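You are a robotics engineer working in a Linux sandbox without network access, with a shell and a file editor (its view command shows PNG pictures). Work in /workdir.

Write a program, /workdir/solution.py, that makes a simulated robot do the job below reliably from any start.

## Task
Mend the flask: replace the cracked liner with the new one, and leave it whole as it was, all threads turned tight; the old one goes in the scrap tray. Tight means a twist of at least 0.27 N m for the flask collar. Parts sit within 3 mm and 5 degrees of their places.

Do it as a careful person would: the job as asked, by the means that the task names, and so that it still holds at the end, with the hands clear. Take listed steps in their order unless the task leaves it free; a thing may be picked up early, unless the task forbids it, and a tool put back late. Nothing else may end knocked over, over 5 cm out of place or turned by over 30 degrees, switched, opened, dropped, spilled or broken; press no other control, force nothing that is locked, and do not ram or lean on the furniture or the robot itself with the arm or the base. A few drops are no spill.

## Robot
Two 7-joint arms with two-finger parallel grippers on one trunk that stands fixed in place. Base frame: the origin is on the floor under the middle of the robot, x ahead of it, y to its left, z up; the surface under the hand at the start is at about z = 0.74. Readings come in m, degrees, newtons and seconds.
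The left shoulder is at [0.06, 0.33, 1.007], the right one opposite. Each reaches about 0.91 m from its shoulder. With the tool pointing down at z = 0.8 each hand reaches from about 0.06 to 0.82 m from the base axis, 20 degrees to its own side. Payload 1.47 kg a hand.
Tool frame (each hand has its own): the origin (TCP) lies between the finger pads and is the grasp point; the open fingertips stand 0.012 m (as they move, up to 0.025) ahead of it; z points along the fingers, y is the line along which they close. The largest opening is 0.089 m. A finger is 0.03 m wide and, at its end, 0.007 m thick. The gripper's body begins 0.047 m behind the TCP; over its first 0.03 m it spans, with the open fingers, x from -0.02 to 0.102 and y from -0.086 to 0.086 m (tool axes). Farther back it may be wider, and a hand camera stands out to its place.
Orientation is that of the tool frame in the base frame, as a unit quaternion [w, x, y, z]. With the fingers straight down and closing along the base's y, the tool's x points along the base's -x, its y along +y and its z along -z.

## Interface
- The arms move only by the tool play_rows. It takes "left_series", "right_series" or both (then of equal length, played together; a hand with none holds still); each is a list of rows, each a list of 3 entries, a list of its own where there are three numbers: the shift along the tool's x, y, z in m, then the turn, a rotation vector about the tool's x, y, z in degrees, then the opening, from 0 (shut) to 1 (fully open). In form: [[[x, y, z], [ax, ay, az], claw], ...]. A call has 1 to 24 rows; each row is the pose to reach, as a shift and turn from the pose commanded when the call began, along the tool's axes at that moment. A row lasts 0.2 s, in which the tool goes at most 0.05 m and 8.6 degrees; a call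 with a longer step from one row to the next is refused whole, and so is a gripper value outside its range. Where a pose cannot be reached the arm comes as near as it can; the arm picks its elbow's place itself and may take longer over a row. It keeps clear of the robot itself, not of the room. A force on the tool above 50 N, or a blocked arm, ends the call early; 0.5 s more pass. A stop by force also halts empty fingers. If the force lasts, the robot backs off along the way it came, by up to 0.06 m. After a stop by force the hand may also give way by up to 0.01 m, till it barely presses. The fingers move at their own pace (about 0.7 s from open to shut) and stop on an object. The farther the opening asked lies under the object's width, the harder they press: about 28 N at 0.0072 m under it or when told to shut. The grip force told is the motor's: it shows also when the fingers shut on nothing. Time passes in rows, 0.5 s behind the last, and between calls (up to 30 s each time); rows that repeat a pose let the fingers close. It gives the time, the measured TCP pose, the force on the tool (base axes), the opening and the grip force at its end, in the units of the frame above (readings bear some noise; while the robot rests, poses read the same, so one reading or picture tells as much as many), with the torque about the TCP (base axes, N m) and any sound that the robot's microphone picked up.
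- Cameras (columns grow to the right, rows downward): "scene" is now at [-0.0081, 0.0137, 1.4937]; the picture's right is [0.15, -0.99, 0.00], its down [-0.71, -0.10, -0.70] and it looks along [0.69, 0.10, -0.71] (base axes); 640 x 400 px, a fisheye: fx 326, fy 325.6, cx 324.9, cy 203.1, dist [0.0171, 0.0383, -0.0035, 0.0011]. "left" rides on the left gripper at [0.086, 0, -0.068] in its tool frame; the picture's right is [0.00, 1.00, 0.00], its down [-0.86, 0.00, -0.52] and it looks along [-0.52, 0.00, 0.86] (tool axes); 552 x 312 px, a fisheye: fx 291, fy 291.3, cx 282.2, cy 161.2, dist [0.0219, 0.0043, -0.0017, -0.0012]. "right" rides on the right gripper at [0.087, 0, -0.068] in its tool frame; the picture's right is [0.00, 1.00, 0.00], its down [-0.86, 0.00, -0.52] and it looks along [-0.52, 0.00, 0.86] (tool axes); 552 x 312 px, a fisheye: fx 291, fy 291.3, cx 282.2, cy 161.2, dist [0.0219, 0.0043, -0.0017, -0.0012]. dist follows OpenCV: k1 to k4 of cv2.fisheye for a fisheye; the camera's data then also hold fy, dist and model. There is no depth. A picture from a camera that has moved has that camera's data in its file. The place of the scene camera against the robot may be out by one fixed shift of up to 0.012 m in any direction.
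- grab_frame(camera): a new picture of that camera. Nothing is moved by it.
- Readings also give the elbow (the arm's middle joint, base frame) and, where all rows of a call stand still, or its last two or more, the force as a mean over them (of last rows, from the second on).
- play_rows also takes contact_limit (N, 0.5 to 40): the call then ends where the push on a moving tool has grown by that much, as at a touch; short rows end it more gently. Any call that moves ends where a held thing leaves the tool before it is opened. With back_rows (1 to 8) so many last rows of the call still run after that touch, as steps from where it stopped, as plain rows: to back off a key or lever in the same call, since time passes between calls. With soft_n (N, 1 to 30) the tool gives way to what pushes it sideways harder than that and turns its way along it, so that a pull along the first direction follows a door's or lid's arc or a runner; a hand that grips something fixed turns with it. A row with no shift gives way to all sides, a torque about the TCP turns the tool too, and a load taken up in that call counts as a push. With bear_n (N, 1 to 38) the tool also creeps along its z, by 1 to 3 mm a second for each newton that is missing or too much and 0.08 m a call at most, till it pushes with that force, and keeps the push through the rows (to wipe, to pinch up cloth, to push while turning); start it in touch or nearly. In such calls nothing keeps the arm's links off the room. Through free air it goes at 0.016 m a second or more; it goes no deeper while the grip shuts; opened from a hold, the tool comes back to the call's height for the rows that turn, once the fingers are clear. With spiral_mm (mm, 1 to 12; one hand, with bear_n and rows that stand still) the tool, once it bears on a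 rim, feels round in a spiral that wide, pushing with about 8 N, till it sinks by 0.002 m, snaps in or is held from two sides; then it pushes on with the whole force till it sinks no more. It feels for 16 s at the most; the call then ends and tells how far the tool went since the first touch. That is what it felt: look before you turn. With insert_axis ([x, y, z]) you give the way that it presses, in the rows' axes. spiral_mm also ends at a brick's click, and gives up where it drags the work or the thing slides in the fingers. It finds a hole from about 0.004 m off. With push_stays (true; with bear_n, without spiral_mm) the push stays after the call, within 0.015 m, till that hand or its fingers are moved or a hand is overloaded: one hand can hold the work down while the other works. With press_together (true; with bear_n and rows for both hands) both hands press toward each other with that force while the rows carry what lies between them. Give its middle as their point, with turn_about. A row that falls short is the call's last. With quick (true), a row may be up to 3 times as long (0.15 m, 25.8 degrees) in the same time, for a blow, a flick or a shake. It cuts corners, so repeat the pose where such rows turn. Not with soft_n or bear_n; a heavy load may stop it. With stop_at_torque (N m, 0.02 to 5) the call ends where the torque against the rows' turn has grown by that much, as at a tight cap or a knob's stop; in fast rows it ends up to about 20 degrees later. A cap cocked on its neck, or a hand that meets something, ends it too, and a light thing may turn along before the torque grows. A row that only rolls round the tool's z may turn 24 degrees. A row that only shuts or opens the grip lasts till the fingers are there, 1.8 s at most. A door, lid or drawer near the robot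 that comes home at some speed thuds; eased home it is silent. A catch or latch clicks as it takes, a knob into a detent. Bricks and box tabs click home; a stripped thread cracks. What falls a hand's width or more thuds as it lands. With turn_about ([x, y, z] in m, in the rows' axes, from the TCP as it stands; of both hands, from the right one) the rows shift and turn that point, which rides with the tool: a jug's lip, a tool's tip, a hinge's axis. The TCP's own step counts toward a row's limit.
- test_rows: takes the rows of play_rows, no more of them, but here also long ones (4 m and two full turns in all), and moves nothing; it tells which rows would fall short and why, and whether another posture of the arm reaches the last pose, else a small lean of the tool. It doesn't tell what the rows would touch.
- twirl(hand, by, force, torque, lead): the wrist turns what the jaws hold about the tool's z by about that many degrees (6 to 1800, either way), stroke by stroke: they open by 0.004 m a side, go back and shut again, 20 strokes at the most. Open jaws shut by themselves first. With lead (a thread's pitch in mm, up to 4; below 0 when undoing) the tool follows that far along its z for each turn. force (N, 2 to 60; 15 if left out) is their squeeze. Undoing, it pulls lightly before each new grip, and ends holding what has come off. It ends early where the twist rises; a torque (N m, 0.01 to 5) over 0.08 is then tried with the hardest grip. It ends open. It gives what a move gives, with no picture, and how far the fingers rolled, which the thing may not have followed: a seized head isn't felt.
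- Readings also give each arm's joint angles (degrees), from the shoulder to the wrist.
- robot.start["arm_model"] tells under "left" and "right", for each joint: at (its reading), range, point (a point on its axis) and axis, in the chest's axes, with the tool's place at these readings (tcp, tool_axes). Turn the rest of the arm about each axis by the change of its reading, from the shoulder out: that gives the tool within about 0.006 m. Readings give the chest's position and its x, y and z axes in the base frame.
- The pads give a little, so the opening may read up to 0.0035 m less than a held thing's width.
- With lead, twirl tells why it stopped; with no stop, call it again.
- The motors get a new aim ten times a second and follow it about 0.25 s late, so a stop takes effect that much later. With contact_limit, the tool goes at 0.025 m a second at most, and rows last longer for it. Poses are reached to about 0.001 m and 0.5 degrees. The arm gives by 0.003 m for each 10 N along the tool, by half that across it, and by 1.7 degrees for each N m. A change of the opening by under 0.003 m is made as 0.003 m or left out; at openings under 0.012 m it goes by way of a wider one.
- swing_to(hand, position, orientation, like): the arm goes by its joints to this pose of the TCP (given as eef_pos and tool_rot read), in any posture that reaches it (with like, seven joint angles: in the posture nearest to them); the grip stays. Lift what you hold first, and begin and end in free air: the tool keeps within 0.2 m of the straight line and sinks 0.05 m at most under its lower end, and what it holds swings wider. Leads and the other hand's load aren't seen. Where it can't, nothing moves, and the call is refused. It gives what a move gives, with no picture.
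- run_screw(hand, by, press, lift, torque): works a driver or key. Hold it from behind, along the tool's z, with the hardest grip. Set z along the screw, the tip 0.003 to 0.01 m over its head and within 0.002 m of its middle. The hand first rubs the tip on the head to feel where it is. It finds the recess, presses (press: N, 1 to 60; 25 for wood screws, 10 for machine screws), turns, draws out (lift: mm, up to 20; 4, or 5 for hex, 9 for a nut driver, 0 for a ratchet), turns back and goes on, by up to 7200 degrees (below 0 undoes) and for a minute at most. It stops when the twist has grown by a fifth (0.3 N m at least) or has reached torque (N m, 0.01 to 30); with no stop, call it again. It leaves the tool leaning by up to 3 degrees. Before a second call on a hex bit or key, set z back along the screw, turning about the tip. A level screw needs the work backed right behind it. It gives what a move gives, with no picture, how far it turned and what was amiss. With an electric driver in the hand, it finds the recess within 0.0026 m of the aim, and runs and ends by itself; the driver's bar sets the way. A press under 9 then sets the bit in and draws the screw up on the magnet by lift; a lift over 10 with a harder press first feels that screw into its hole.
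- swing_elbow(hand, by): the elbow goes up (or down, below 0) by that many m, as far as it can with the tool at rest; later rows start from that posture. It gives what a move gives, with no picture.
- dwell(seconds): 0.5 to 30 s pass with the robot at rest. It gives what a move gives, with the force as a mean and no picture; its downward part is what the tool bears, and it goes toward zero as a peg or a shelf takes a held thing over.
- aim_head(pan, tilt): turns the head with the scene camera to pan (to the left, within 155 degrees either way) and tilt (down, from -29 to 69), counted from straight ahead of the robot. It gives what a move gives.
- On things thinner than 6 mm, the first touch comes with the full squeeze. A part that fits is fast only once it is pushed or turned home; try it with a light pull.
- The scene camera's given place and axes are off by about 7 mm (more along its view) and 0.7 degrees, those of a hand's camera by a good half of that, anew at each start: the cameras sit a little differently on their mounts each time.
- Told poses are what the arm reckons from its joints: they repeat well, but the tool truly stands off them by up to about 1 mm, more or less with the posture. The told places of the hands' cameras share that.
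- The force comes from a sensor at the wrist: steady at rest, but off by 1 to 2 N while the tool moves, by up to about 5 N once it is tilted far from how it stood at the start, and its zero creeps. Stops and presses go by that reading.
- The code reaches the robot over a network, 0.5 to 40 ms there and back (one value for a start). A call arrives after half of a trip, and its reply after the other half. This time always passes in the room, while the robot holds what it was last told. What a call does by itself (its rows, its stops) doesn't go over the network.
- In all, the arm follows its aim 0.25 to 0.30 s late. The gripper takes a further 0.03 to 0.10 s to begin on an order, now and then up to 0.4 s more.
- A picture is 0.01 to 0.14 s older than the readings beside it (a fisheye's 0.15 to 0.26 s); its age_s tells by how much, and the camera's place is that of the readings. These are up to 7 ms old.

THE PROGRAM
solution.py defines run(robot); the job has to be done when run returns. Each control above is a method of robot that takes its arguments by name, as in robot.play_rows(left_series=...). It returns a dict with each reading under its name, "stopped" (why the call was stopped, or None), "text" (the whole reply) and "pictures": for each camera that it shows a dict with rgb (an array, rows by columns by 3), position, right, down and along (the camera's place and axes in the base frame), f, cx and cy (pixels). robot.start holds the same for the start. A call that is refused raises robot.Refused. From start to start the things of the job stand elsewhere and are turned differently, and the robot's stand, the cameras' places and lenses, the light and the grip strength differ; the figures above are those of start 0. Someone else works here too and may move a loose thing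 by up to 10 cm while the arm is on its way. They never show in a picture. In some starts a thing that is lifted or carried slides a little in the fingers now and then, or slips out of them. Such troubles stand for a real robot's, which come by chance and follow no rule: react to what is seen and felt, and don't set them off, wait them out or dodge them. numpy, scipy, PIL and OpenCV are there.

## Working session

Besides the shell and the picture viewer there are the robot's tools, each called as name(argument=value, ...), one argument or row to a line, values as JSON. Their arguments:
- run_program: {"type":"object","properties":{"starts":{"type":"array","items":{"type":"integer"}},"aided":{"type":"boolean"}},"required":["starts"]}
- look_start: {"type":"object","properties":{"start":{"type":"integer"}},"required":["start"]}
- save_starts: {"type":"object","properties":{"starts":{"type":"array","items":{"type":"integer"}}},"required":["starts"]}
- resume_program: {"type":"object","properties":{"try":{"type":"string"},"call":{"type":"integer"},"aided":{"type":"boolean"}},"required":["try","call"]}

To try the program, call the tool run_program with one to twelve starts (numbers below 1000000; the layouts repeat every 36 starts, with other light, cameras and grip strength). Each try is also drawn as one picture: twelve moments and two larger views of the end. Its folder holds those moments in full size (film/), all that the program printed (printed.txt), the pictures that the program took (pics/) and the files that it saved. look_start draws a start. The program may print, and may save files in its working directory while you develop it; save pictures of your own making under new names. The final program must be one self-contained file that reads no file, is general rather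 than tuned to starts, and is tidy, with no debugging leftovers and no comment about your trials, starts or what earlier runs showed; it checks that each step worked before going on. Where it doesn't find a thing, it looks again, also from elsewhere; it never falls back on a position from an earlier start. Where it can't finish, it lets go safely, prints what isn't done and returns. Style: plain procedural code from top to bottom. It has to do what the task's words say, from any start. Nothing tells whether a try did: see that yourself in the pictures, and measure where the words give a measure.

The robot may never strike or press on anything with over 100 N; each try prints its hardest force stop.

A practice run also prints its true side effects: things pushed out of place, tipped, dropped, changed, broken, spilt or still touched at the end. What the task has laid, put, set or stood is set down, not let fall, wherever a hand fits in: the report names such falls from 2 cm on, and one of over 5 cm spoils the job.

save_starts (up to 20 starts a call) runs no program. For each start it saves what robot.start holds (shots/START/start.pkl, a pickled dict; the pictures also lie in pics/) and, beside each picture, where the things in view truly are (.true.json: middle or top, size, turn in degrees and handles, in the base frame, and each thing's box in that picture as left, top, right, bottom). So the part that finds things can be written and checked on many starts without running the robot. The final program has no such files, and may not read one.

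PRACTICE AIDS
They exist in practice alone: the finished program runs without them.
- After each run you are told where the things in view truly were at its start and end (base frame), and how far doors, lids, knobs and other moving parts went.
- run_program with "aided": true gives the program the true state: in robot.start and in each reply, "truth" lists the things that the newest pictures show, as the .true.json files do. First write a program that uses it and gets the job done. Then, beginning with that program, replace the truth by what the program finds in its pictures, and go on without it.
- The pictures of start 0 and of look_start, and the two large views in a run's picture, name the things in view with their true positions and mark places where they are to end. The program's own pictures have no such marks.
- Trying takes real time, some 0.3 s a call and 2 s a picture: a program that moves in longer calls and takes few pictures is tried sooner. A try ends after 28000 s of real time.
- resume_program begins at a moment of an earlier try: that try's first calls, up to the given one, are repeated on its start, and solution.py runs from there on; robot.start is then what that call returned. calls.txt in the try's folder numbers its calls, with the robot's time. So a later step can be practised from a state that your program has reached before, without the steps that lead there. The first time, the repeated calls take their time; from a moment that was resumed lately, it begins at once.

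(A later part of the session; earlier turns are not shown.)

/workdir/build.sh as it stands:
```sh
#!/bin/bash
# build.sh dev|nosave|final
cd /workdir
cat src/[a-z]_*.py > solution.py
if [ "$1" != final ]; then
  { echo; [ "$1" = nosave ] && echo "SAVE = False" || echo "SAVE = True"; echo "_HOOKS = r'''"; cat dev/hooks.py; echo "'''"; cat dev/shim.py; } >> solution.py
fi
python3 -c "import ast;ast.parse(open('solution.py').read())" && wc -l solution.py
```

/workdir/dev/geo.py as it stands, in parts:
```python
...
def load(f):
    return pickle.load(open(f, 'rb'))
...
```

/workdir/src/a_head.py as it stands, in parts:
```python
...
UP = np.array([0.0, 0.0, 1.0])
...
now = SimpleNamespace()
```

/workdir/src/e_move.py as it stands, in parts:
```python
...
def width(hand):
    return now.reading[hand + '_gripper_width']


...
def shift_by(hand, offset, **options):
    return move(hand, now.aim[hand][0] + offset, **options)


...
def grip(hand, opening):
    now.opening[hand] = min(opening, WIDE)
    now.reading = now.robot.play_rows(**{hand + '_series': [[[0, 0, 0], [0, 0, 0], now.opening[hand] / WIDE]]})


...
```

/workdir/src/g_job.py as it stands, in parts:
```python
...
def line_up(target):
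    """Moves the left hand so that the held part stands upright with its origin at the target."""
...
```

```bash
cd /workdir; cat src/g_job.py dev/hooks.py dev/shim.py
```

```text
# ---------------------------------------------------------------- the survey

def fold_away(hand):
    if hand == 'left':
        return swing('left', np.array([0.22, 0.68, 1.15]), pointing(335), [-65, -20, 0, 110, 0, 90, -90])
    return swing('right', np.array([0.30, -0.55, 1.15]), pointing(137), [-40, -20, 0, 110, 0, 90, -170])


def look_down(x, y):
    """A picture straight down on this point from well above everything."""
    travel(np.array([x - 0.04, y, 1.13]), pointing(0, 31))
    return look('left')


def survey():
    """Finds the flask, the tray, the new liner and the bare table."""
    fold_away('left')
    fold_away('right')
    now.reading = now.robot.aim_head(pan=12, tilt=52)
    scene = look('scene')
    views = [look_down(x, y) for x, y in ((0.42, 0.52), (0.66, 0.52), (0.66, 0.25), (0.42, 0.16))]
    now.flask, score = search([scene], WHOLE, np.array([0.6, 0.05, TABLE]), 0.45)
    if score < 0.5:
        raise Stuck('the flask was not found')
    now.tray = find_tray(scene, now.flask)
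    now.places['new liner'], score = search(views, ['liner'], np.array([0.64, 0.38, TABLE + 0.001]), 0.28)
    now.bare = bare_table(views[0], np.array([0.42, 0.52, TABLE])) | bare_table(views[3], np.array([0.40, 0.16, TABLE]))
    now.sightings = [(v, search([v], WHOLE, now.flask, 0.03)[0]) for v in (scene, views[2], views[3])]
    now.handle = handle_bearing(now.sightings)
    travel(np.array([0.40, 0.52, 1.13]), pointing(0, 31))


# ---------------------------------------------------------------- the right hand and the shell

def side_to_come_from():
    """The bearing from which the right hand reaches the flask and stays clear of its handle."""
    natural = outward(now.flask, 'right') + 180
    return min((natural + d for d in range(-30, 31) if abs(wrap(natural + d - now.handle)) >= 90),
               key=lambda d: abs(d - natural))


def spot_flask(camera):
    view = look(camera)
    for radius in (0.02, 0.15):
        origin, score = search([view], WHOLE, now.flask, radius)
        if score > 0.35:
            return view, origin
    raise Stuck('the flask is not where it was seen')


def wrist_is_up():
    joints = now.reading['right_joint angles']
    return joints[5] > 0 and abs(joints[6]) > 75


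def grasp_shell():
    now.side = side_to_come_from()
    back = heading(now.side)
    R = sideways(now.side)
    if not swing('right', at_height(now.flask + 0.11 * back, 1.07), sideways(now.side, 22), SIDE_POSTURE) or not wrist_is_up():
        raise Stuck('the right hand does not reach the flask')
    sightings = []
    for veer, z, roll in ((0, 0.92, 10), (22, 0.91, -45), (0, 0.88, 0)):
        side = now.side + veer
        move('right', at_height(now.flask + 0.105 * heading(side), z), sideways(side) @ turn([0, 0, roll]))
        sightings.append(spot_flask('right'))
    views, origins = zip(*sightings)
    now.mount['right'], now.flask = mounting_error(views, WHOLE, origins)
    move('right', at_height(now.flask + 0.075 * back, SIDE_GRIP + 0.02), R)
    if not move('right', at_height(now.flask + 0.075 * back, SIDE_GRIP), touch=5, step=0.004):
        raise Stuck('something is in the way of the right hand')
    now.flask = spot_flask('right')[1]
    move('right', at_height(now.flask + 0.065 * back, SIDE_GRIP))
    if not move('right', at_height(now.flask + 0.002 * back, SIDE_GRIP), touch=3, step=0.004):
        raise Stuck('the right hand touched the flask too early')
    grip('right', 0)
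    if abs(width('right') - 0.0794) > 0.003:
        raise Stuck('the right hand did not get the shell')
    now.held['right'] = SimpleNamespace(width=width('right'))


def carry_flask(to, side):
    """Carries the flask just above the table and sets it down."""
    over_tray = from_tray(np.linspace(now.flask, to, 20)).min() < 0.06
    z = SIDE_GRIP + (0.04 if over_tray else 0.018)
    move('right', at_height(now.flask, z), step=0.01)
    if not move('right', at_height(to, z), sideways(side), step=0.02):
        raise Stuck('the flask could not be carried')
    if move('right', at_height(to, SIDE_GRIP - 0.012), step=0.002, touch=3):
        raise Stuck('the flask found no table under it')
    release('right', WIDE)
    now.flask, now.handle, now.side = at_height(to, TABLE), now.handle + side - now.side, side


def set_up_flask():
    grasp_shell()
    now.home, now.home_side = now.flask, now.side
    spot = work_spot(now.flask)
    carry_flask(spot, outward(spot, 'right') + 180)
    move('right', at_height(now.flask, SIDE_GRIP))
    grip('right', 0)
    now.held['right'] = SimpleNamespace(width=width('right'))
    now.stack = ['shell', 'liner', 'seal', 'collar', 'stopper', 'cup']


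def put_flask_back():
    carry_flask(now.home, now.home_side)
    move('right', at_height(now.flask + 0.075 * heading(now.side), SIDE_GRIP + 0.003), step=0.01)
    move('right', at_height(now.flask + 0.11 * heading(now.side), 0.90), step=0.02)
    move('right', at_height(now.flask + 0.11 * heading(now.side), 1.07), sideways(now.side, 22))
    fold_away('right')


def calibrate_left():
    sightings = []
    for roll, z in ((150, 1.0), (60, 1.0), (-30, 1.0), (-120, 1.0), (-120, 1.08), (60, 1.08)):
        travel(at_height(now.flask, z + 0.02), pointing(outward(now.flask) + roll))
        sightings.append(spot_flask('left'))
    views, origins = zip(*sightings)
    now.mount['left'], now.flask = mounting_error(views, WHOLE, origins)


# ---------------------------------------------------------------- the left hand and the loose parts

def hand_pose(thing, origin):
    """The left hand's orientation for taking or standing a thing here."""
    if THINGS[thing][0] == 'liner':
        return pointing(outward(origin), LEAN)
    return pointing(now.side if apart(origin, now.flask) < 0.02 else hand_bearing(thing, origin)[0])


def go_over(thing, origin, R):
    """Brings the left hand, with what it holds, over everything else to above a thing's place."""
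    hang = THINGS[thing][1] - extent(thing)[1] if now.held['left'] else 0.03
    z = TABLE + (0.155 if now.held['left'] and hang > 0.1 else 0.24) + hang
    rise_to(z)
    travel(at_height(origin, z), R)


def close_on(thing, origin, R):
    """Lowers the open left hand around a thing and grips it. Tells whether it has it."""
    part, height, size = THINGS[thing]
    move('left', origin + UP * (height + 0.04), R)
    if not move('left', origin + UP * height, touch=3, step=0.004):
        return False
    grip('left', size - 0.0002 if part == 'seal' else 0)
    if abs(width('left') - size) > 0.004:
        grip('left', size + 0.025)
        return False
    p, R = tool('left')
    now.held['left'] = SimpleNamespace(thing=thing, width=width('left'), origin=(origin - p) @ R * [1, 0, 1], axis=UP @ R)
    return True


def see_held():
    """Measures how the part sits in the left hand. Gives its origin and axis as they stand now."""
    held = now.held['left']
    names, height = [THINGS[held.thing][0]], THINGS[held.thing][1] - 0.015
    view = look('left')
    p, R = view.tool

    def pose(x):
        axis = turn([x[3], x[4], 0]) @ held.axis
        return p + R @ (held.origin + x[:3] + height * (held.axis - axis)), R @ axis

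    def scored(start):
        x = start + fit(lambda d: [(view, names, *pose(start + d), ())], [0.004, 0.0005, 0.004, 0.3, 3], (5, 3, 2))
        return match(view, outline(names, *pose(x), view.eye))[0], x

    shifts = np.mgrid[-14:15, :1, -14:15].reshape(3, -1).T * 0.0012
    starts = [np.zeros(5)]
    for tilt in (-16, -8, 0, 8, 16):
        x = np.array([0, 0, 0, 0, tilt])
        scores = match(view, outline(names, *pose(x), view.eye), shifts @ R.T, 1.5)
        starts.append(np.array([*shifts[scores.argmax()], 0, tilt]))
    results = [scored(start) for start in starts]
    score, x = max(results, key=lambda r: r[0] + 0.04 * (r is results[0]))
    origin, axis = pose(x)
    held.origin, held.axis, held.score = (origin - p) @ R, axis @ R, score
    return origin, axis


def line_up(target):
    """Moves the left hand so that the held part stands upright with its origin at the target."""
    origin, axis = see_held()
    p, R = now.aim['left']
    tilt = np.cross(axis, UP)
    upright = turn(np.degrees(tilt))
    return move('left', p + target - tool('left')[0] - upright @ (origin - tool('left')[0]), upright @ R, step=0.01)


def held_origin():
    p, R = tool('left')
    return p + R @ now.held['left'].origin


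def stand(thing, origin):
    """Sets the held thing down with its origin here, by touch, and lets go."""
    R = hand_pose(thing, origin)
    go_over(thing, origin, R)
    move('left', origin + UP * (THINGS[thing][1] + 0.045), R, step=0.03)
    line_up(origin + UP * 0.012)
    if thing == 'seal':
        shift_by('left', -UP * 0.0115, step=0.002, touch=2)
    elif shift_by('left', -UP * 0.03, step=0.0015, touch=2):
        raise Stuck('the %s found nothing to stand on' % thing)
    now.places[thing] = at_height(held_origin(), origin[2])
    release('left', THINGS[thing][2] + 0.02)
    shift_by('left', UP * 0.06, step=0.02)


def locate(thing):
    """Looks at a standing thing from just above it till the hand is over it."""
    part, height, size = THINGS[thing]
    for _ in range(4):
        origin = now.places[thing]
        R = hand_pose(thing, origin)
        if apart(now.aim['left'][0], origin) > 0.01:
            go_over(thing, origin, R)
        move('left', origin + UP * (height + 0.06), R)
        view = look('left')
        found, score = search([view], [part], origin, 0.01)
        if score < 0.3:
            move('left', origin + UP * (height + 0.16), R)
            found, score = search([look('left')], [part], origin, 0.13)
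        now.places[thing] = found
        if apart(found, origin) < 0.012 and score >= 0.3:
            return found, R
    raise Stuck('the %s was not found' % thing)


def fetch(thing):
    grip('left', THINGS[thing][2] + 0.025)
    for _ in range(3):
        if close_on(thing, *locate(thing)):
            shift_by('left', UP * 0.02, step=0.005)
            del now.places[thing]
            return
        shift_by('left', UP * 0.06)
    raise Stuck('the %s could not be picked up' % thing)


def see_flask():
    """Measures the flask's axis, with the left hand above it."""
    now.flask, score = search([look('left')], now.stack, now.flask, 0.005)
    return score


def take_off(thing):
    """Takes the topmost part off the flask and stands it on the table."""
    part, height, size = THINGS[thing]
    R = hand_pose(thing, now.flask)
    grip('left', size + 0.025)
    go_over(thing, now.flask, R)
    move('left', now.flask + UP * (height + 0.05))
    see_flask()
    if not close_on(thing, now.flask, R):
        raise Stuck('the %s could not be gripped' % thing)
    if thing == 'collar':
        unscrew()
    clear = {'cup': 0.045, 'stopper': 0.03, 'collar': 0.075, 'seal': 0.04, 'liner': 0.14}[part]
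    shift_by('left', UP * 0.012, step=0.002)
    shift_by('left', UP * (clear - 0.012), step=0.008)
    now.stack.remove(part)
    stand(thing, parking_spot(thing))


def unscrew():
    held = now.held['left']
    for _ in range(3):
        now.reading = now.robot.twirl(hand='left', by=-1500, force=25, lead=-3)
        now.aim['left'] = tool('left')
        if 'come off' in now.reading['text']:
            now.opening['left'] = 0
            return
    raise Stuck('the collar did not come off')


def put_on(thing):
    """Fetches a part and lowers it into its place in the flask."""
    part, height, size = THINGS[thing]
    fetch(thing)
    entry = {'cup': 0.037, 'stopper': 0.021, 'collar': 0.066, 'seal': 0.03, 'liner': 0.129}[part]
    seat = {'cup': 0.0, 'stopper': 0.007, 'collar': 0.010, 'seal': 0.0, 'liner': 0.0}[part]
    R = hand_pose(thing, now.flask)
    go_over(thing, now.flask, R)
    move('left', now.flask + UP * (height + entry + 0.02))
    line_up(now.flask + UP * (entry + 0.008))
    if part == 'liner':
        look('right')
    line_up(now.flask + UP * (entry + 0.004))
    shift_by('left', -UP * (entry + 0.004 + (0 if part == 'seal' else 0.006)), step=0.002, touch=3)
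    if held_origin()[2] - TABLE > seat + 0.003 and part != 'seal':
        feel_in()
    if held_origin()[2] - TABLE > seat + 0.003:
        raise Stuck('the %s did not go in' % thing)
    if part == 'stopper':
        press_home()
    if part == 'collar':
        screw_tight()
    release('left', size + 0.02)
    now.stack.append(part)
    shift_by('left', UP * 0.05, step=0.01)
    see_flask()


def feel_in():
    down = (-UP @ now.aim['left'][1]).tolist()
    now.reading = now.robot.play_rows(left_series=[[[0, 0, 0], [0, 0, 0], 0]] * 4, bear_n=8, spiral_mm=5, insert_axis=down)
    now.aim['left'] = tool('left')
    move('left', now.aim['left'][0] - UP * (held_origin()[2] - TABLE + 0.006), step=0.002, touch=4)


def press_home():
    zero = now.reading['left_force'][2]
    for _ in range(30):
        shift_by('left', -UP * 0.002)
        if now.reading['left_force'][2] - zero > 20 and held_origin()[2] - TABLE < 0.0015:
            break
    now.aim['left'] = now.aim['left']
    move('left', tool('left')[0] + UP * 0.0005)


def screw_tight():
    now.held['left'] = None
    for _ in range(3):
        now.reading = now.robot.twirl(hand='left', by=1500, force=25, lead=3, torque=0.42)
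        now.aim['left'] = tool('left')
        if 'torque asked' in now.reading['text']:
            return
    raise Stuck('the collar did not get tight')


def scrap_old_liner():
    fetch('old liner')
    middle, degrees, _ = now.tray
    spots = middle + np.linspace(-0.07, 0.07, 15)[:, None] * heading(degrees)
    reach = np.linalg.norm((spots - SHOULDER['left'])[:, :2], axis=1)
    spot = spots[(np.abs(np.linspace(-0.07, 0.07, 15)) + 10 * np.maximum(reach - 0.72, 0)).argmin()]
    z = TABLE + 0.155 + 0.183
    rise_to(z)
    way = np.array([min(now.flask[0] - 0.16, 0.45), now.flask[1], z])
    travel(way, pointing(outward(way), LEAN))
    stand('old liner', at_height(spot, TABLE + 0.004 - 0.008))
    rise_to(1.08)
    travel(np.array([0.40, 0.40, 1.13]), pointing(0, 31))


def run(robot):
    hands = ('left', 'right')
    now.robot, now.reading = robot, robot.start
    now.aim = {hand: tool(hand) for hand in hands}
    now.opening = {hand: WIDE for hand in hands}
    now.held = {hand: None for hand in hands}
    now.mount = {hand: np.zeros(6) for hand in hands}
    now.places = {}
    try:
        survey()
        set_up_flask()
        calibrate_left()
        for thing in ('cup', 'stopper', 'collar', 'seal', 'old liner'):
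            take_off(thing)
        for thing in ('new liner', 'seal', 'collar', 'stopper', 'cup'):
            put_on(thing)
        rise_to(1.1)
        travel(np.array([0.40, 0.50, 1.13]), pointing(0, 31))
        put_flask_back()
        scrap_old_liner()
        print('done')
    except (Stuck, Lost) as trouble:
        print('Not done:', repr(trouble))
for _n in ('survey', 'set_up_flask', 'calibrate_left', 'take_off', 'put_on', 'put_flask_back', 'scrap_old_liner', 'stand', 'carry_flask', 'feel_in'): _before(_n)
def _h_search(r, views, names, middle, radius):
    key = names[-1]
    if key == 'liner': key = min(('old liner', 'new liner'), key=lambda k: 9 if _true(k) is None else apart(_true(k), r[0]))
    _log('   search v%d' % _D.n, names[-1], len(views), radius, np.round(r[0], 4), 'score %.2f' % r[1], _err(key, r[0]))
_wrap('search', _h_search)
_wrap('mounting_error', lambda r, *a: _log('   mount', np.round(r[0][:3] * 1000, 1), np.round(r[0][3:], 2), r[1], _err('cup', r[1])))
_wrap('see_held', lambda r: _log('   held v%d' % _D.n, now.held['left'].thing, 'score %.2f' % now.held['left'].score, 'in tool', np.round((now.held['left'].origin + THINGS[now.held['left'].thing][1] * now.held['left'].axis) * 1000, 1), 'tilt', np.round(np.degrees(np.cross(UP, r[1]))[:2], 1), _err(now.held['left'].thing, *r)))
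_wrap('handle_bearing', lambda r, *a: _log('   handle', r, 'true', (_D.truth.get('flask shell', {}).get('yaw', -181) + 180)))
_wrap('find_tray', lambda r, *a: _log('   tray', r))
_wrap('close_on', lambda r, *a: _log('   close_on', r, width('left'), now.reading['left_gripper_force'], now.reading['left_joint angles']))
_wrap('grasp_shell', lambda r: _log('   shell', width('right'), now.side, now.reading['right_joint angles']))
_wrap('put_on', lambda r, t: _log('   placed', t, _err(t, now.flask), 'R', now.reading['right_eef_pos'], now.reading['right_force']))
_wrap('swing', lambda r, h, *a: _log('   swing', r, h, now.reading[h + '_joint angles']) if h == 'right' or not r else None)
_wrap('spot_flask', lambda r, c: _log('   q', now.reading[c + '_joint angles']))


# ================= DEV SHIM (not part of the final program)
import pickle as _pk, inspect as _ins, traceback as _tb
np.set_printoptions(precision=4, suppress=True, linewidth=200)
_D = SimpleNamespace(n=0, truth={}, log=[], calls=0)
_TN = {'shell': 'flask shell', 'collar': 'flask collar', 'cup': 'flask cup', 'stopper': 'stopper', 'seal': 'neck seal', 'old liner': 'cracked liner', 'new liner': 'new liner'}
def _log(*a):
    _D.log.append('%5.0f #%d ' % (now.reading['t'] if hasattr(now, 'reading') else 0, _D.calls) + ' '.join(str(x) for x in a))
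def _true(key):
    t = _D.truth.get(_TN[key])
    if t is None or 'centre' not in t: return None
    pr = np.array(PARTS[key.split()[-1]]['profile']); c = np.array(t['centre'], float)
    if key == 'shell': c = c + 0.022 * heading(t['yaw'])
    return at_height(c, (t['centre'][2] + sum(t['foot_top_z'])) / 3 - (pr[0, 1] + pr[-1, 1]) / 2000)
def _err(key, p, axis=UP):
    t = _true(key); pr = np.array(PARTS[key.split()[-1]]['profile']); mid = (pr[0, 1] + pr[-1, 1]) / 2000
    return 'no truth' if t is None else 'err %s tilt %s' % (np.round((p + mid * (axis - UP) - t) * 1000, 1), _D.truth[_TN[key]].get('tilt'))
class _Robot:
    def __init__(s, r): s.r = r; s.start = r.start; s.Refused = r.Refused
    def __getattr__(s, k):
        f = getattr(s.r, k)
        def g(**kw):
            who = [x.function for x in _ins.stack(0)[1:6] if not x.function.startswith('_') and x.function != 'w']
            try: r = f(**kw)
            except s.r.Refused as e:
                _log('REFUSED', k, who, str(e)[:200], kw.get('position')); raise
            _D.calls += 1
            if k == 'grab_frame':
                _D.truth = {}
                for t in r.get('truth') or []: _D.truth.setdefault(t['name'], {}).update(t)
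                _D.n += 1; pic = r['pictures'][kw['camera']]
                st = {a: getattr(now, a, None) for a in ('flask', 'stack', 'places', 'side', 'handle', 'mount')}
                st['held'] = vars(now.held['left']) if now.held['left'] else None
                if SAVE: _pk.dump(dict(pic=pic, r={a: v for a, v in now.reading.items() if a not in ('pictures', 'truth')}, truth=r.get('truth'), cam=kw['camera'], who=who, state=st), open('v%03d.pkl' % _D.n, 'wb'))
            else:
                x = [l for l in r['text'].split('\n') if not l.startswith(('t:', 'left', 'right', 'chest', 'head pan', 'truth'))]
                x = [l.replace('the force on the tool changed by as much as was asked', 'TOUCH').replace('; the call ended there', '')[:260] for l in x if l]
                if x: _log('  ', k, who[:3], x, 'L', r['left_eef_pos'], 'w', r['left_gripper_width'], 'R', r['right_eef_pos'])
            return r
        return g
def _wrap(name, after):
    f = globals()[name]
    def w(*a, **k):
        r = f(*a, **k)
        after(r, *a, **k)
        return r
    globals()[name] = w
def _before(name):
    f = globals()[name]
    def w(*a, **k):
        _log('==', name, *[np.round(x, 3) if isinstance(x, np.ndarray) else x for x in a]); return f(*a, **k)
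    globals()[name] = w
exec(_HOOKS)
_run = run
def run(robot):
    try: _run(_Robot(robot))
    except Exception: _log(_tb.format_exc()); print(_tb.format_exc()[-600:])
    open('log.txt', 'w').write('\n'.join(_D.log) + '\n')
```

```bash
cd /workdir; cat dev/off.py; cat tmp/sv.py tmp/mont.py; ls runs
```

```text
# offline harness
import pickle, glob, sys
for f in ('a_head', 'b_parts', 'c_vision', 'd_find'): exec(open('/workdir/src/%s.py' % f).read())
np.set_printoptions(precision=4, suppress=True, linewidth=200)
TN = {'shell': 'flask shell', 'collar': 'flask collar', 'cup': 'flask cup', 'stopper': 'stopper', 'seal': 'neck seal', 'old': 'cracked liner', 'new': 'new liner'}
def toolpose(r, h):
    w, x, y, z = r[h + '_tool_rot']
    return np.array(r[h + '_eef_pos'], float), Rotation.from_quat([x, y, z, w]).as_matrix()
def loadv(f, cam=None):
    d = pickle.load(open(f, 'rb')); pic = d['pic']; r = d['r']
    if cam is None:
        cam = d.get('cam') or ('scene' if pic['rgb'].shape[0] == 400 else min(('left', 'right'), key=lambda h: np.linalg.norm(np.array(r[h + '_eef_pos']) - pic['position'] + toolpose(r, h)[1] @ [0.086, 0, -0.068])))
    v = develop(pic) if cam == 'scene' else develop(pic, toolpose(r, cam), r[cam + '_gripper_width'])
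    v.cam = cam; v.raw = pic['rgb']; v.truth = {}; v.file = f; v.r = r; v.extra = d
    for t in d.get('truth') or []: v.truth.setdefault(t['name'], {}).update(t)
    return v
def true_origin(v, key):
    t = v.truth.get(TN[key])
    if t is None or 'centre' not in t: return None
    name = 'liner' if key in ('old', 'new') else key
    pr = np.array(PARTS[name]['profile'])
    c = np.array(t['centre'], float)
    if key == 'shell': c = c + 0.022 * heading(t['yaw'])
    zc = (t['centre'][2] + t['foot_top_z'][0] + t['foot_top_z'][1]) / 3
    return at_height(c, zc - (pr[0, 1] + pr[-1, 1]) / 2000)
def draw(v, shapes, sc=3, crop=True, pad=25):
    im = cv2.resize(v.raw[:, :, ::-1], None, fx=sc, fy=sc, interpolation=cv2.INTER_CUBIC)
    al = []
    for s in shapes:
        uv = pixels(v, s[0]); ok = in_sight(v, s[0]); al.append(uv[ok])
        for (a, b), o in zip(uv, ok):
            cv2.circle(im, (int((a + 0.5) * sc), int((b + 0.5) * sc)), 1, (0, 255, 0) if o else (255, 0, 255), -1)
    if crop and len(np.concatenate(al)):
        al = np.concatenate(al); lo = np.maximum(al.min(0) - pad, 0) * sc; hi = (al.max(0) + pad) * sc
        im = im[int(lo[1]):int(hi[1]), int(lo[0]):int(hi[0])]
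    return im
def sheet(ims, out='/workdir/tmp/m.png', width=1900):
    rows, row, w = [], [], 0
    for i in ims:
        if w + i.shape[1] > width and row: rows.append(row); row, w = [], 0
        row.append(i); w += i.shape[1]
    rows.append(row)
    H = sum(max(i.shape[0] for i in r) for r in rows); W = np.zeros((H, max(sum(i.shape[1] for i in r) for r in rows), 3), np.uint8); y = 0
    for r in rows:
        x = 0
        for i in r: W[y:y + i.shape[0], x:x + i.shape[1]] = i; x += i.shape[1]
        y += max(i.shape[0] for i in r)
    cv2.imwrite(out, W)
def label(im, s):
    im = np.ascontiguousarray(im); cv2.putText(im, s, (3, 13), 0, 0.45, (0, 255, 255), 1); return im
# sv.py run n... : show saved views
exec(open('/workdir/dev/off.py').read())
d = glob.glob('/workdir/runs/%s*' % sys.argv[1])[0]; sc = float(sys.argv[2])
sheet([label(cv2.resize(pickle.load(open('%s/v%03d.pkl' % (d, int(n)), 'rb'))['pic']['rgb'][:, :, ::-1], None, fx=sc, fy=sc, interpolation=cv2.INTER_CUBIC), n) for n in sys.argv[3:]])
import sys,cv2,numpy as np
# usage: mont.py out cols scale files...
out,cols,sc=sys.argv[1],int(sys.argv[2]),float(sys.argv[3])
ims=[]
for f in sys.argv[4:]:
    im=cv2.imread(f)
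    if im is None: print('missing',f); continue
    im=cv2.resize(im,None,fx=sc,fy=sc,interpolation=cv2.INTER_CUBIC if sc>1 else cv2.INTER_AREA)
    cv2.putText(im,'/'.join(f.split('/')[-2:])[-36:],(4,14),0,0.45,(0,255,255),1)
    ims.append(im)
h=max(i.shape[0] for i in ims); w=max(i.shape[1] for i in ims)
W=np.zeros((h*((len(ims)+cols-1)//cols),w*cols,3),np.uint8)
for k,i in enumerate(ims): W[k//cols*h:k//cols*h+i.shape[0],k%cols*w:k%cols*w+i.shape[1]]=i
cv2.imwrite(out,W)
002_start1
005_start0
006_start9
007_start0
008_start0
009_start0
010_start0
011_start0
012_start0
013_start0
013_start15
013_start4
013_start51
014_start37
014_start38
014_start39
014_start41
014_start42
014_start43
014_start44
014_start45
014_start46
014_start47
014_start48
014_start49
015_start0
016_start0
017_start0
018_start0
019_start1
020_start1
021_start1
022_start1
```

```bash
cd /workdir; ls runs/022_start1 runs/022_start1/film | head -70; cat runs/022_start1/log.txt | cut -c1-260
```

```text
runs/022_start1:
calls.txt
film
film.png
log.txt
pics
printed.txt
solution.py
v001.pkl
v002.pkl
v003.pkl
v004.pkl
v005.pkl
v006.pkl
v007.pkl
v008.pkl
v009.pkl
v010.pkl
v011.pkl
v012.pkl
v013.pkl
v014.pkl
v015.pkl
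v016.pkl
v017.pkl
v018.pkl
v019.pkl
v020.pkl
v021.pkl
v022.pkl

runs/022_start1/film:
00_0s.png
01_13s.png
02_30s.png
03_50s.png
04_67s.png
05_86s.png
06_98s.png
07_117s.png
08_142s.png
09_167s.png
10_262s.png
11_298s.png
    0 #0 == survey
    5 #2    swing True right [-8.3, -30.3, -23.0, 112.0, -11.5, 96.1, -166.8]
   19 #17    search v5 cup 1 0.45 [0.6661 0.0365 0.74  ] score 0.83 err [11.1 19.5  0. ] tilt 0
   19 #17    tray (array([ 0.712, -0.12 ,  0.768]), 9, np.float64(0.5669024256201025))
   19 #17    search v5 liner 4 0.28 [0.6758 0.3144 0.741 ] score 0.52 err [-1.2  4.4  0.5] tilt 0
   19 #17    search v5 cup 1 0.03 [0.6662 0.0365 0.74  ] score 0.83 err [11.2 19.5  0. ] tilt 0
   19 #17    search v5 cup 1 0.03 [0.6552 0.0145 0.74  ] score 0.81 err [ 0.2 -2.5  0. ] tilt 0
   19 #17    search v5 cup 1 0.03 [0.6601 0.0167 0.74  ] score 0.76 err [ 5.1 -0.3  0. ] tilt 0
   19 #17    handle 96 true 95.0
   30 #18 == set_up_flask
   38 #19    swing True right [-45.3, 30.4, 76.7, 139.0, 167.7, 75.7, 155.9]
   40 #22    search v6 cup 1 0.02 [0.6631 0.0137 0.74  ] score 0.79 err [ 8.1 -3.3  0. ] tilt 0
   40 #22    q [-42.7, 54.1, 70.6, 135.7, 168.8, 59.4, 145.0]
   44 #25    search v7 cup 1 0.02 [0.6671 0.0208 0.74  ] score 0.59 err [12.1  3.8  0. ] tilt 0
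   44 #25    q [-38.5, 41.2, 56.3, 125.9, 129.3, 47.4, 132.7]
   47 #28    search v8 cup 1 0.02 [0.6641 0.0143 0.74  ] score 0.72 err [ 9.1 -2.7  0. ] tilt 0
   47 #28    q [-38.2, 57.4, 63.7, 134.5, 164.2, 63.2, 136.1]
   47 #28    mount [-5.4  3.3 -0.6] [-0.13 -0.26 -0.35] [0.6564 0.0174 0.74  ] err [ 1.4  0.4 -0. ] tilt 0
   51 #32    search v9 cup 1 0.02 [0.6574 0.0178 0.74  ] score 0.78 err [ 2.4  0.8 -0. ] tilt 0
   51 #32    q [-32.6, 64.6, 55.0, 128.2, 156.8, 65.5, 137.6]
   57 #35    shell 0.0796 211.15700177385435 [-23.4, 68.7, 54.5, 111.7, 159.1, 57.9, 138.8]
   57 #35 == carry_flask [0.436 0.08  0.74 ] 227.47689926065163
   61 #38    play_rows ['move', 'carry_flask', 'set_up_flask'] ["stopped in row 11 (right hand): TOUCH; the commanded pose now lies on the row's line, as far along as the tool got"] L [0.4003, 0.5196, 1.1297] w 0.0889 R [0.4361, 0.0799, 0.8203]
   67 #41 == calibrate_left
   74 #44    search v10 cup 1 0.02 [0.4369 0.0802 0.74  ] score 0.52 err [0.9 0.2 0. ] tilt 0
   74 #44    q [28.4, -5.1, 5.1, 113.9, 0.4, 71.3, 149.8]
   78 #47    search v11 cup 1 0.02 [0.438  0.0819 0.74  ] score 0.74 err [2.  1.9 0. ] tilt 0
   78 #47    q [30.6, -5.1, 2.9, 113.8, 0.3, 71.3, 59.8]
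   81 #50    search v12 cup 1 0.02 [0.4392 0.0815 0.74  ] score 0.58 err [3.2 1.5 0. ] tilt 0
   81 #50    q [32.9, -5.1, 0.8, 113.8, 0.0, 71.3, -30.1]
   85 #53    search v13 cup 1 0.02 [0.4381 0.0779 0.74  ] score 0.56 err [ 2.1 -2.1  0. ] tilt 0
   85 #53    q [35.2, -5.1, -1.5, 113.8, -0.1, 71.2, -119.9]
   88 #56    search v14 cup 1 0.02 [0.4367 0.0802 0.74  ] score 0.65 err [0.7 0.2 0. ] tilt 0
   88 #56    q [34.8, -4.9, -1.2, 100.7, -0.1, 84.3, -119.9]
   93 #59    search v15 cup 1 0.02 [0.4361 0.0829 0.74  ] score 0.67 err [0.1 2.9 0. ] tilt 0
   93 #59    q [26.5, -4.8, 6.6, 100.4, 0.6, 84.6, 59.5]
   93 #59    mount [ 0.8 -2.8 10.4] [0.01 0.1  0.1 ] [0.437  0.0802 0.74  ] err [1.  0.2 0. ] tilt 0
   93 #59 == take_off cup
  100 #64    search v16 cup 1 0.005 [0.4369 0.0803 0.74  ] score 0.67 err [0.9 0.3 0. ] tilt 0
  105 #67    close_on True 0.0563 27.6 [30.5, -2.2, 3.0, 122.5, 0.1, 59.7, -99.0]
  109 #69 == stand cup [0.388 0.264 0.564]
  120 #75    held v17 cup score 0.97 in tool [1.1 1.2 1. ] tilt [-1.1 -0. ] err [ 1.5 -0.1 -0.9] tilt 0
  121 #77    play_rows ['move', 'shift_by', 'stand'] ["stopped in row 10 (left hand): TOUCH; the commanded pose now lies on the row's line, as far along as the tool got"] L [0.3867, 0.2634, 0.7733] w 0.0563 R [0.436, 0.0798, 0.8203]
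  126 #79 == take_off stopper
  135 #85    search v18 stopper 1 0.005 [0.4373 0.08   0.74  ] score 0.58 err [ 1.3 -0.  -0. ] tilt 0
  140 #88    close_on True 0.0387 27.3 [28.2, -2.7, 5.1, 121.0, 0.5, 61.7, -99.4]
  143 #90 == stand stopper [0.62  0.136 0.566]
  149 #95    held v19 stopper score 0.75 in tool [ 1.1 -0.6  1.9] tilt [1.5 0.8] err [ 0.6  1.5 -1.8] tilt 0
  151 #97    play_rows ['move', 'shift_by', 'stand'] ["stopped in row 11 (left hand): TOUCH; the commanded pose now lies on the row's line, as far along as the tool got"] L [0.6197, 0.1365, 0.7867] w 0.0387 R [0.4361, 0.0799, 0.8202]
  156 #99 == take_off collar
  162 #105    search v20 collar 1 0.005 [0.4372 0.08   0.74  ] score 0.66 err [1.2 1.  0. ] tilt 0
  167 #108    close_on True 0.0488 27.7 [27.1, -1.8, 6.3, 123.3, 0.3, 58.5, -99.3]
  167 #109    twirl ['unscrew', 'take_off', 'run'] ['fingers rolled: -791.0', 'strokes: 6'] L [0.4359, 0.0804, 0.9501] w 0.0728 R [0.4358, 0.0799, 0.8202]
  230 #110    twirl ['unscrew', 'take_off', 'run'] ['fingers rolled: -360.0', 'strokes: 3', 'stopped: it has come off its thread and is still held'] L [0.4365, 0.0802, 0.9585] w 0.0488 R [0.4357, 0.0799, 0.82]
  266 #112 == stand collar [0.516 0.256 0.618]
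  275 #118    held v21 collar score 0.64 in tool [2.  0.  2.7] tilt [ 1.1 -0. ] err [ 0.5  0.  -1.1] tilt 1
  277 #120    play_rows ['move', 'shift_by', 'stand'] ["stopped in row 11 (left hand): TOUCH; the commanded pose now lies on the row's line, as far along as the tool got"] L [0.5146, 0.257, 0.8221] w 0.0488 R [0.4358, 0.0798, 0.82]
  282 #122 == take_off seal
  288 #128    search v22 seal 1 0.005 [0.4371 0.0803 0.74  ] score 0.68 err [1.1 0.3 0.7] tilt 0
  293 #131    close_on True 0.0444 3.2 [23.5, -0.5, 9.9, 125.0, 0.1, 55.4, -99.3]
  296 #133 == stand seal [0.428 0.352 0.582]
  297 #135    play_rows ['move', 'travel', 'go_over'] ['stopped in row 4 (left hand): the held thing left the tool; the commanded pose is now the measured one'] L [0.4359, 0.1087, 1.0062] w 0.0429 R [0.4359, 0.0798, 0.8201]
```

View /workdir/start0/pics/000_scene.png

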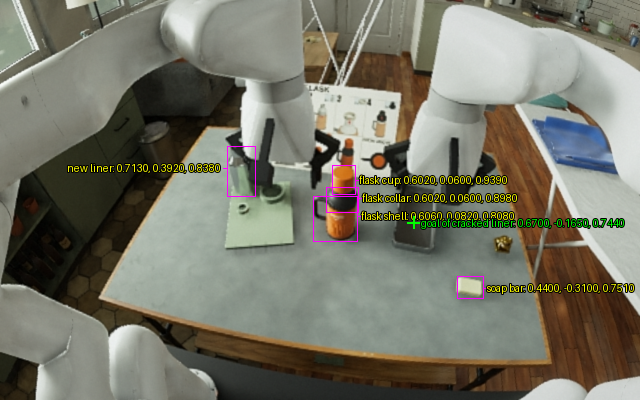

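```bash
cd /workdir; python3 tmp/sv.py 022 1.5 1 3 4 5; cat runs/022_start1/printed.txt | tail -20; python3 - <<'E'
import pickle
d=pickle.load(open('/workdir/runs/022_start1/v022.pkl','rb'))
for t in d['truth']: print(t)
print(d['r'].keys())
print(d['r']['text'])
E
```

```text
Not done: Lost()
{'name': 'flask shell', 'centre': [0.428, 0.1, 0.808], 'size': [0.13, 0.086, 0.136], 'yaw': -69.0, 'tilt': 0, 'foot_top_z': [0.74, 0.876]}
{'name': 'new liner', 'centre': [0.677, 0.31, 0.838], 'size': [0.066, 0.066, 0.178], 'yaw': 166.0, 'tilt': 0, 'foot_top_z': [0.749, 0.927]}
{'name': 'neck seal', 'centre': [0.436, 0.08, 0.903], 'size': [0.045, 0.043, 0.012], 'yaw': -69.0, 'tilt': 0, 'foot_top_z': [0.897, 0.91]}
{'name': 'stopper', 'centre': [0.62, 0.134, 0.759], 'size': [0.04, 0.04, 0.038], 'yaw': 4.0, 'tilt': 0, 'foot_top_z': [0.74, 0.778]}
{'name': 'flask cup', 'centre': [0.387, 0.265, 0.763], 'size': [0.057, 0.056, 0.046], 'yaw': 152.0, 'tilt': 0, 'foot_top_z': [0.74, 0.786]}
{'name': 'flask collar', 'centre': [0.515, 0.256, 0.776], 'size': [0.083, 0.082, 0.072], 'yaw': -143.0, 'tilt': 0, 'foot_top_z': [0.74, 0.812]}
{'name': 'cracked liner', 'centre': [0.436, 0.08, 0.837], 'size': [0.066, 0.066, 0.178], 'yaw': -69.0, 'tilt': 0, 'foot_top_z': [0.748, 0.926]}
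{'name': 'scrap tray', 'top': [0.698, -0.137, 0.744], 'size': [0.112, 0.242], 'yaw': -80.0}
{'name': 'scrap tray', 'centre': [0.698, -0.137, 0.755], 'size': [0.12, 0.25, 0.03], 'yaw': -80.0, 'tilt': 0, 'foot_top_z': [0.74, 0.77]}
{'name': 'soap bar', 'centre': [0.49, -0.31, 0.751], 'size': [0.07, 0.044, 0.022], 'yaw': -97.0, 'tilt': 0, 'foot_top_z': [0.74, 0.762]}
{'name': 'flask board', 'centre': [0.71, 0.37, 0.754], 'size': [0.2, 0.26, 0.029], 'yaw': -80.0, 'tilt': 0, 'foot_top_z': [0.74, 0.769]}
dict_keys(['stopped', 'text', 't', 'left_eef_pos', 'left_tool_rot', 'left_force', 'left_mean force', 'left_wrist_torque', 'left_gripper_width', 'left_gripper_force', 'left_joint angles', 'left_elbow', 'right_eef_pos', 'right_tool_rot', 'right_force', 'right_mean force', 'right_wrist_torque', 'right_gripper_width', 'right_gripper_force', 'right_joint angles', 'right_elbow', 'chest position', 'chest axes', 'head pan, tilt'])
t: 288.1
left_eef_pos: [0.4369, 0.08, 0.9739]
left_tool_rot: [0.0, -0.401, 0.916, -0.001]
left_force: [-0.1, -0.4, 0.5]
left_mean force: [0.0, -0.35, 0.42]
left_wrist_torque: [0.05, -0.02, -0.01]
left_gripper_width: 0.0675
left_gripper_force: 0.1
left_joint angles: [23.6, -3.6, 9.7, 119.8, 0.7, 63.7, -99.7]
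left_elbow: [0.0868, 0.3079, 1.303]
right_eef_pos: [0.4358, 0.0798, 0.82]
right_tool_rot: [-0.283, 0.648, 0.283, 0.648]
right_force: [-0.7, -1.0, 1.5]
right_mean force: [-0.62, -0.95, 1.35]
right_wrist_torque: [-0.16, 0.21, 0.04]
right_gripper_width: 0.0796
right_gripper_force: 28.0
right_joint angles: [-24.6, 66.2, 56.5, 139.9, 153.6, 70.2, 132.3]
right_elbow: [0.3331, -0.407, 1.0989]
chest position: [0.0001, 0.0, 1.0069]
chest axes: [[1.0, 0.0, 0.0], [0.0, 1.0, 0.0], [0.0, 0.0, 1.0]]
head pan, tilt: [12.0, 52.0]
```

View /workdir/tmp/m.png

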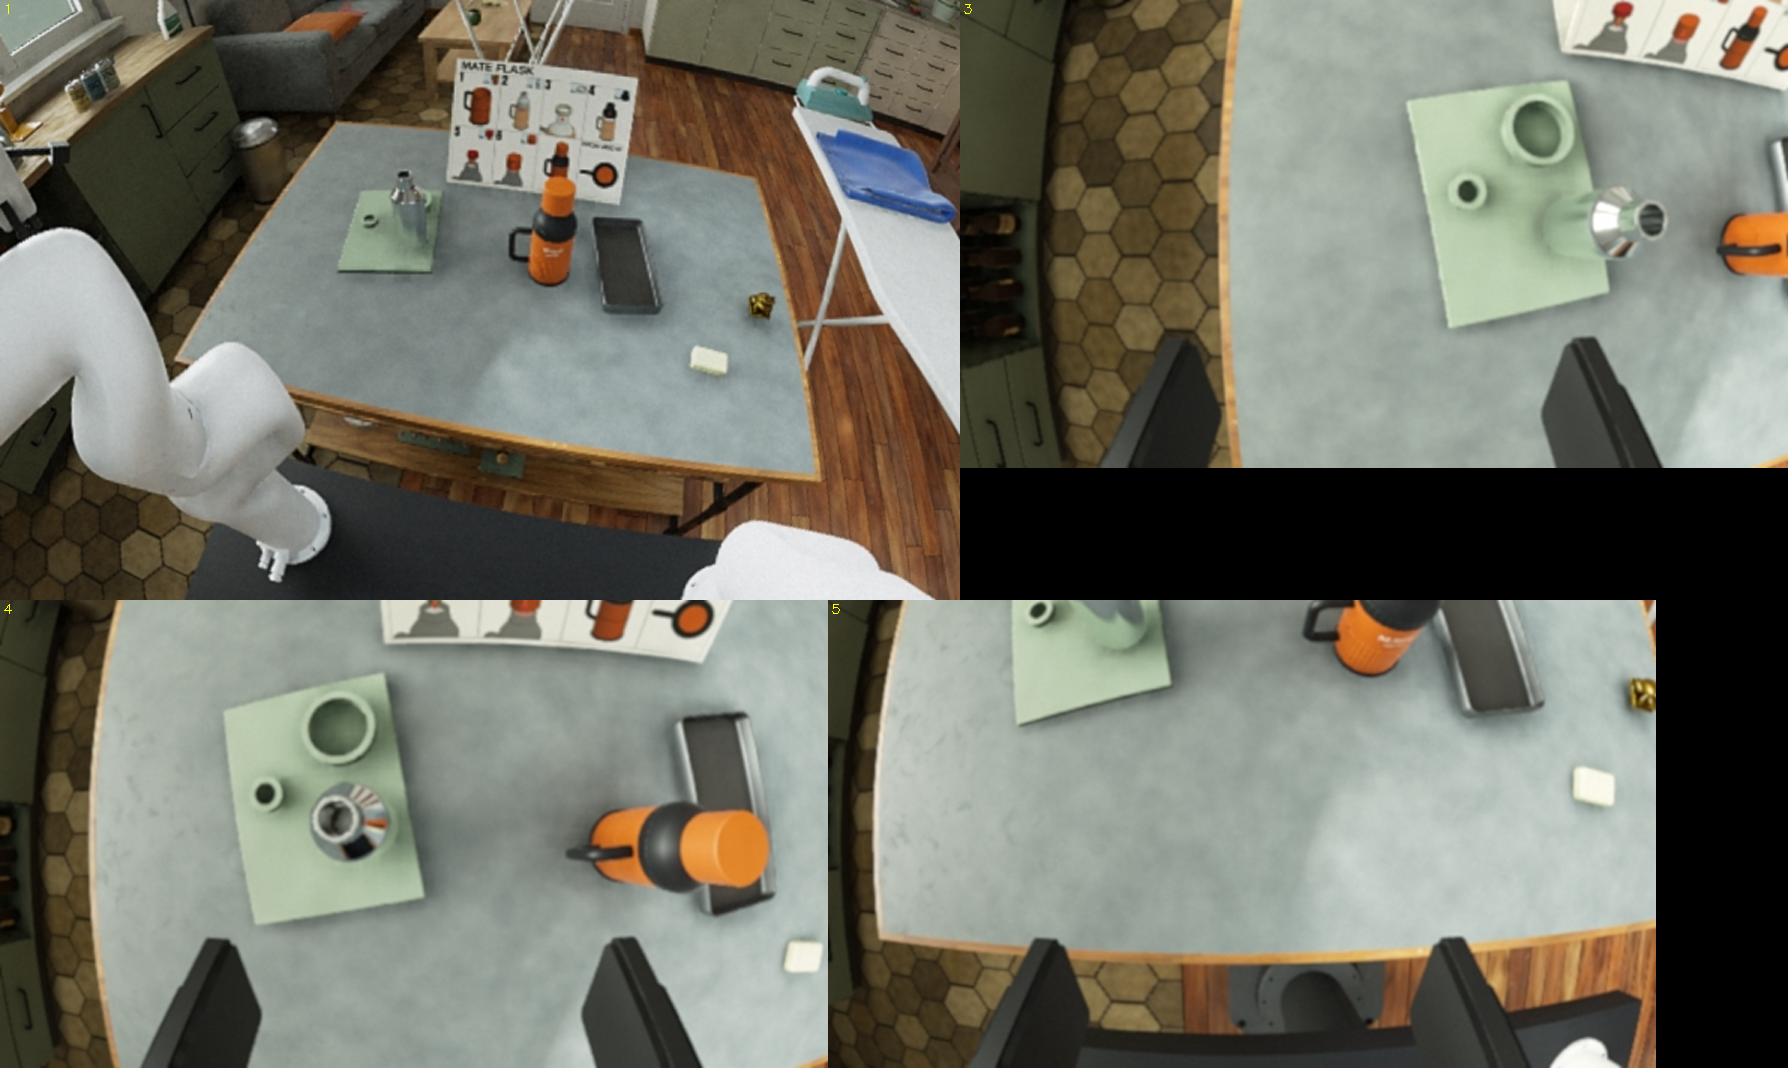

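```bash
cd /workdir; python3 - <<'E'
import re
p='src/g_job.py'; s=open(p).read()
s=s.replace("""    grip('left', size - 0.0002 if part == 'seal' else 0)
    if abs(width('left') - size) > 0.004:""","""    grip('left', size - 0.0035 if part == 'seal' else 0)
    if abs(width('left') - size) > 0.004:""")
s=s.replace("""    if thing == 'seal':
        shift_by('left', -UP * 0.0115, step=0.002, touch=2)
    elif""","""    if thing == 'seal':
        shift_by('left', -UP * 0.0115, step=0.002, touch=2)
    elif""")
s=s.replace("""    line_up(now.flask + UP * (entry + 0.004))
""","""    if part == 'seal':
        grip('left', size - 0.0002)
    line_up(now.flask + UP * (entry + 0.004))
""")
s=s.replace("    now.aim['left'] = now.aim['left']\n","")
s=s.replace("[0.004, 0.0005, 0.004, 0.3, 3]","[0.004, 0.0005, 0.004, 0.1, 1]")
open(p,'w').write(s)
E
./build.sh dev
```

```text
1080 solution.py
```

run_program(
  starts=[1],
  aided=true,
)

```text
start 1: the program ran to its end; ended at 299 s after 134 calls; force stops 0; side effects: wj shell is still touched; picture: runs/023_start1/film.png
truly, at the start (base frame, m): flask shell middle [0.653, 0.039, 0.808], turned -85.0 degrees; new liner middle [0.677, 0.31, 0.838], turned 166.0 degrees; flask cup middle [0.655, 0.017, 0.939], turned -85.0 degrees; flask collar middle [0.655, 0.017, 0.898], turned -85.0 degrees; scrap tray top [0.698, -0.137, 0.744], turned -80.0 degrees; soap bar middle [0.49, -0.31, 0.751], turned -97.0 degrees
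truly, at the end (base frame, m): flask shell middle [0.428, 0.1, 0.808], turned -69.0 degrees; new liner middle [0.677, 0.31, 0.838], turned 166.0 degrees; neck seal middle [0.391, 0.187, 0.789], turned -80.0 degrees; stopper middle [0.62, 0.134, 0.759], turned 4.0 degrees; flask cup middle [0.347, 0.248, 0.763], turned 168.0 degrees; flask collar middle [0.484, 0.264, 0.776], turned -84.0 degrees; cracked liner middle [0.437, 0.079, 0.837], turned -70.0 degrees; scrap tray top [0.698, -0.137, 0.744], turned -80.0 degrees; scrap tray middle [0.698, -0.137, 0.755], turned -80.0 degrees; soap bar middle [0.49, -0.31, 0.751], turned -97.0 degrees; flask board middle [0.71, 0.37, 0.754], turned -80.0 degrees
Not done: Lost()
```

```bash
cd /workdir; tail -n 14 runs/023_start1/log.txt | cut -c1-260; tail -n 8 runs/023_start1/calls.txt | cut -c1-300
```

```text
  152 #97    play_rows ['move', 'shift_by', 'stand'] ["stopped in row 12 (left hand): TOUCH; the commanded pose now lies on the row's line, as far along as the tool got"] L [0.6194, 0.1356, 0.7866] w 0.0387 R [0.4358, 0.0795, 0.82]
  157 #99 == take_off collar
  164 #105    search v20 collar 1 0.005 [0.4372 0.0799 0.74  ] score 0.64 err [ 1.2 -0.1  0. ] tilt 0
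  170 #108    close_on True 0.0488 27.8 [28.4, -1.6, 5.1, 123.0, 0.1, 58.7, -98.9]
  170 #109    twirl ['unscrew', 'take_off', 'run'] ['fingers rolled: -791.0', 'strokes: 6'] L [0.436, 0.0803, 0.9485] w 0.0728 R [0.4357, 0.0796, 0.82]
  232 #110    twirl ['unscrew', 'take_off', 'run'] ['fingers rolled: -360.0', 'strokes: 3', 'stopped: it has come off its thread and is still held'] L [0.4352, 0.0807, 0.9568] w 0.0488 R [0.4359, 0.0795, 0.82]
  268 #112 == stand collar [0.484 0.264 0.618]
  275 #117    held v21 collar score 0.67 in tool [0.4 0.6 1.4] tilt [-0.3  0.7] err [-0.1 -0.2 -1.3] tilt 0
  277 #119    play_rows ['move', 'shift_by', 'stand'] ["stopped in row 11 (left hand): TOUCH; the commanded pose now lies on the row's line, as far along as the tool got"] L [0.4839, 0.2642, 0.8202] w 0.0488 R [0.4358, 0.0795, 0.82]
  282 #121 == take_off seal
  289 #127    search v22 seal 1 0.005 [0.4372 0.0803 0.74  ] score 0.67 err [1.2 0.3 0.7] tilt 0
  294 #130    close_on True 0.0444 13.6 [28.1, -0.2, 5.4, 124.7, -0.1, 55.6, -98.8]
  297 #132 == stand seal [0.38  0.344 0.582]
  298 #134    play_rows ['move', 'travel', 'go_over'] ['stopped in row 4 (left hand): the held thing left the tool; the commanded pose is now the measured one'] L [0.4329, 0.1028, 1.0051] w 0.0387 R [0.4358, 0.0794, 0.82]
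127 289.3 s grab_frame
128 290.2 s play_rows
129 292.9 s play_rows
130 293.9 s play_rows
131 295.6 s play_rows
132 297.0 s play_rows
133 298.0 s play_rows
134 299.0 s play_rows
```

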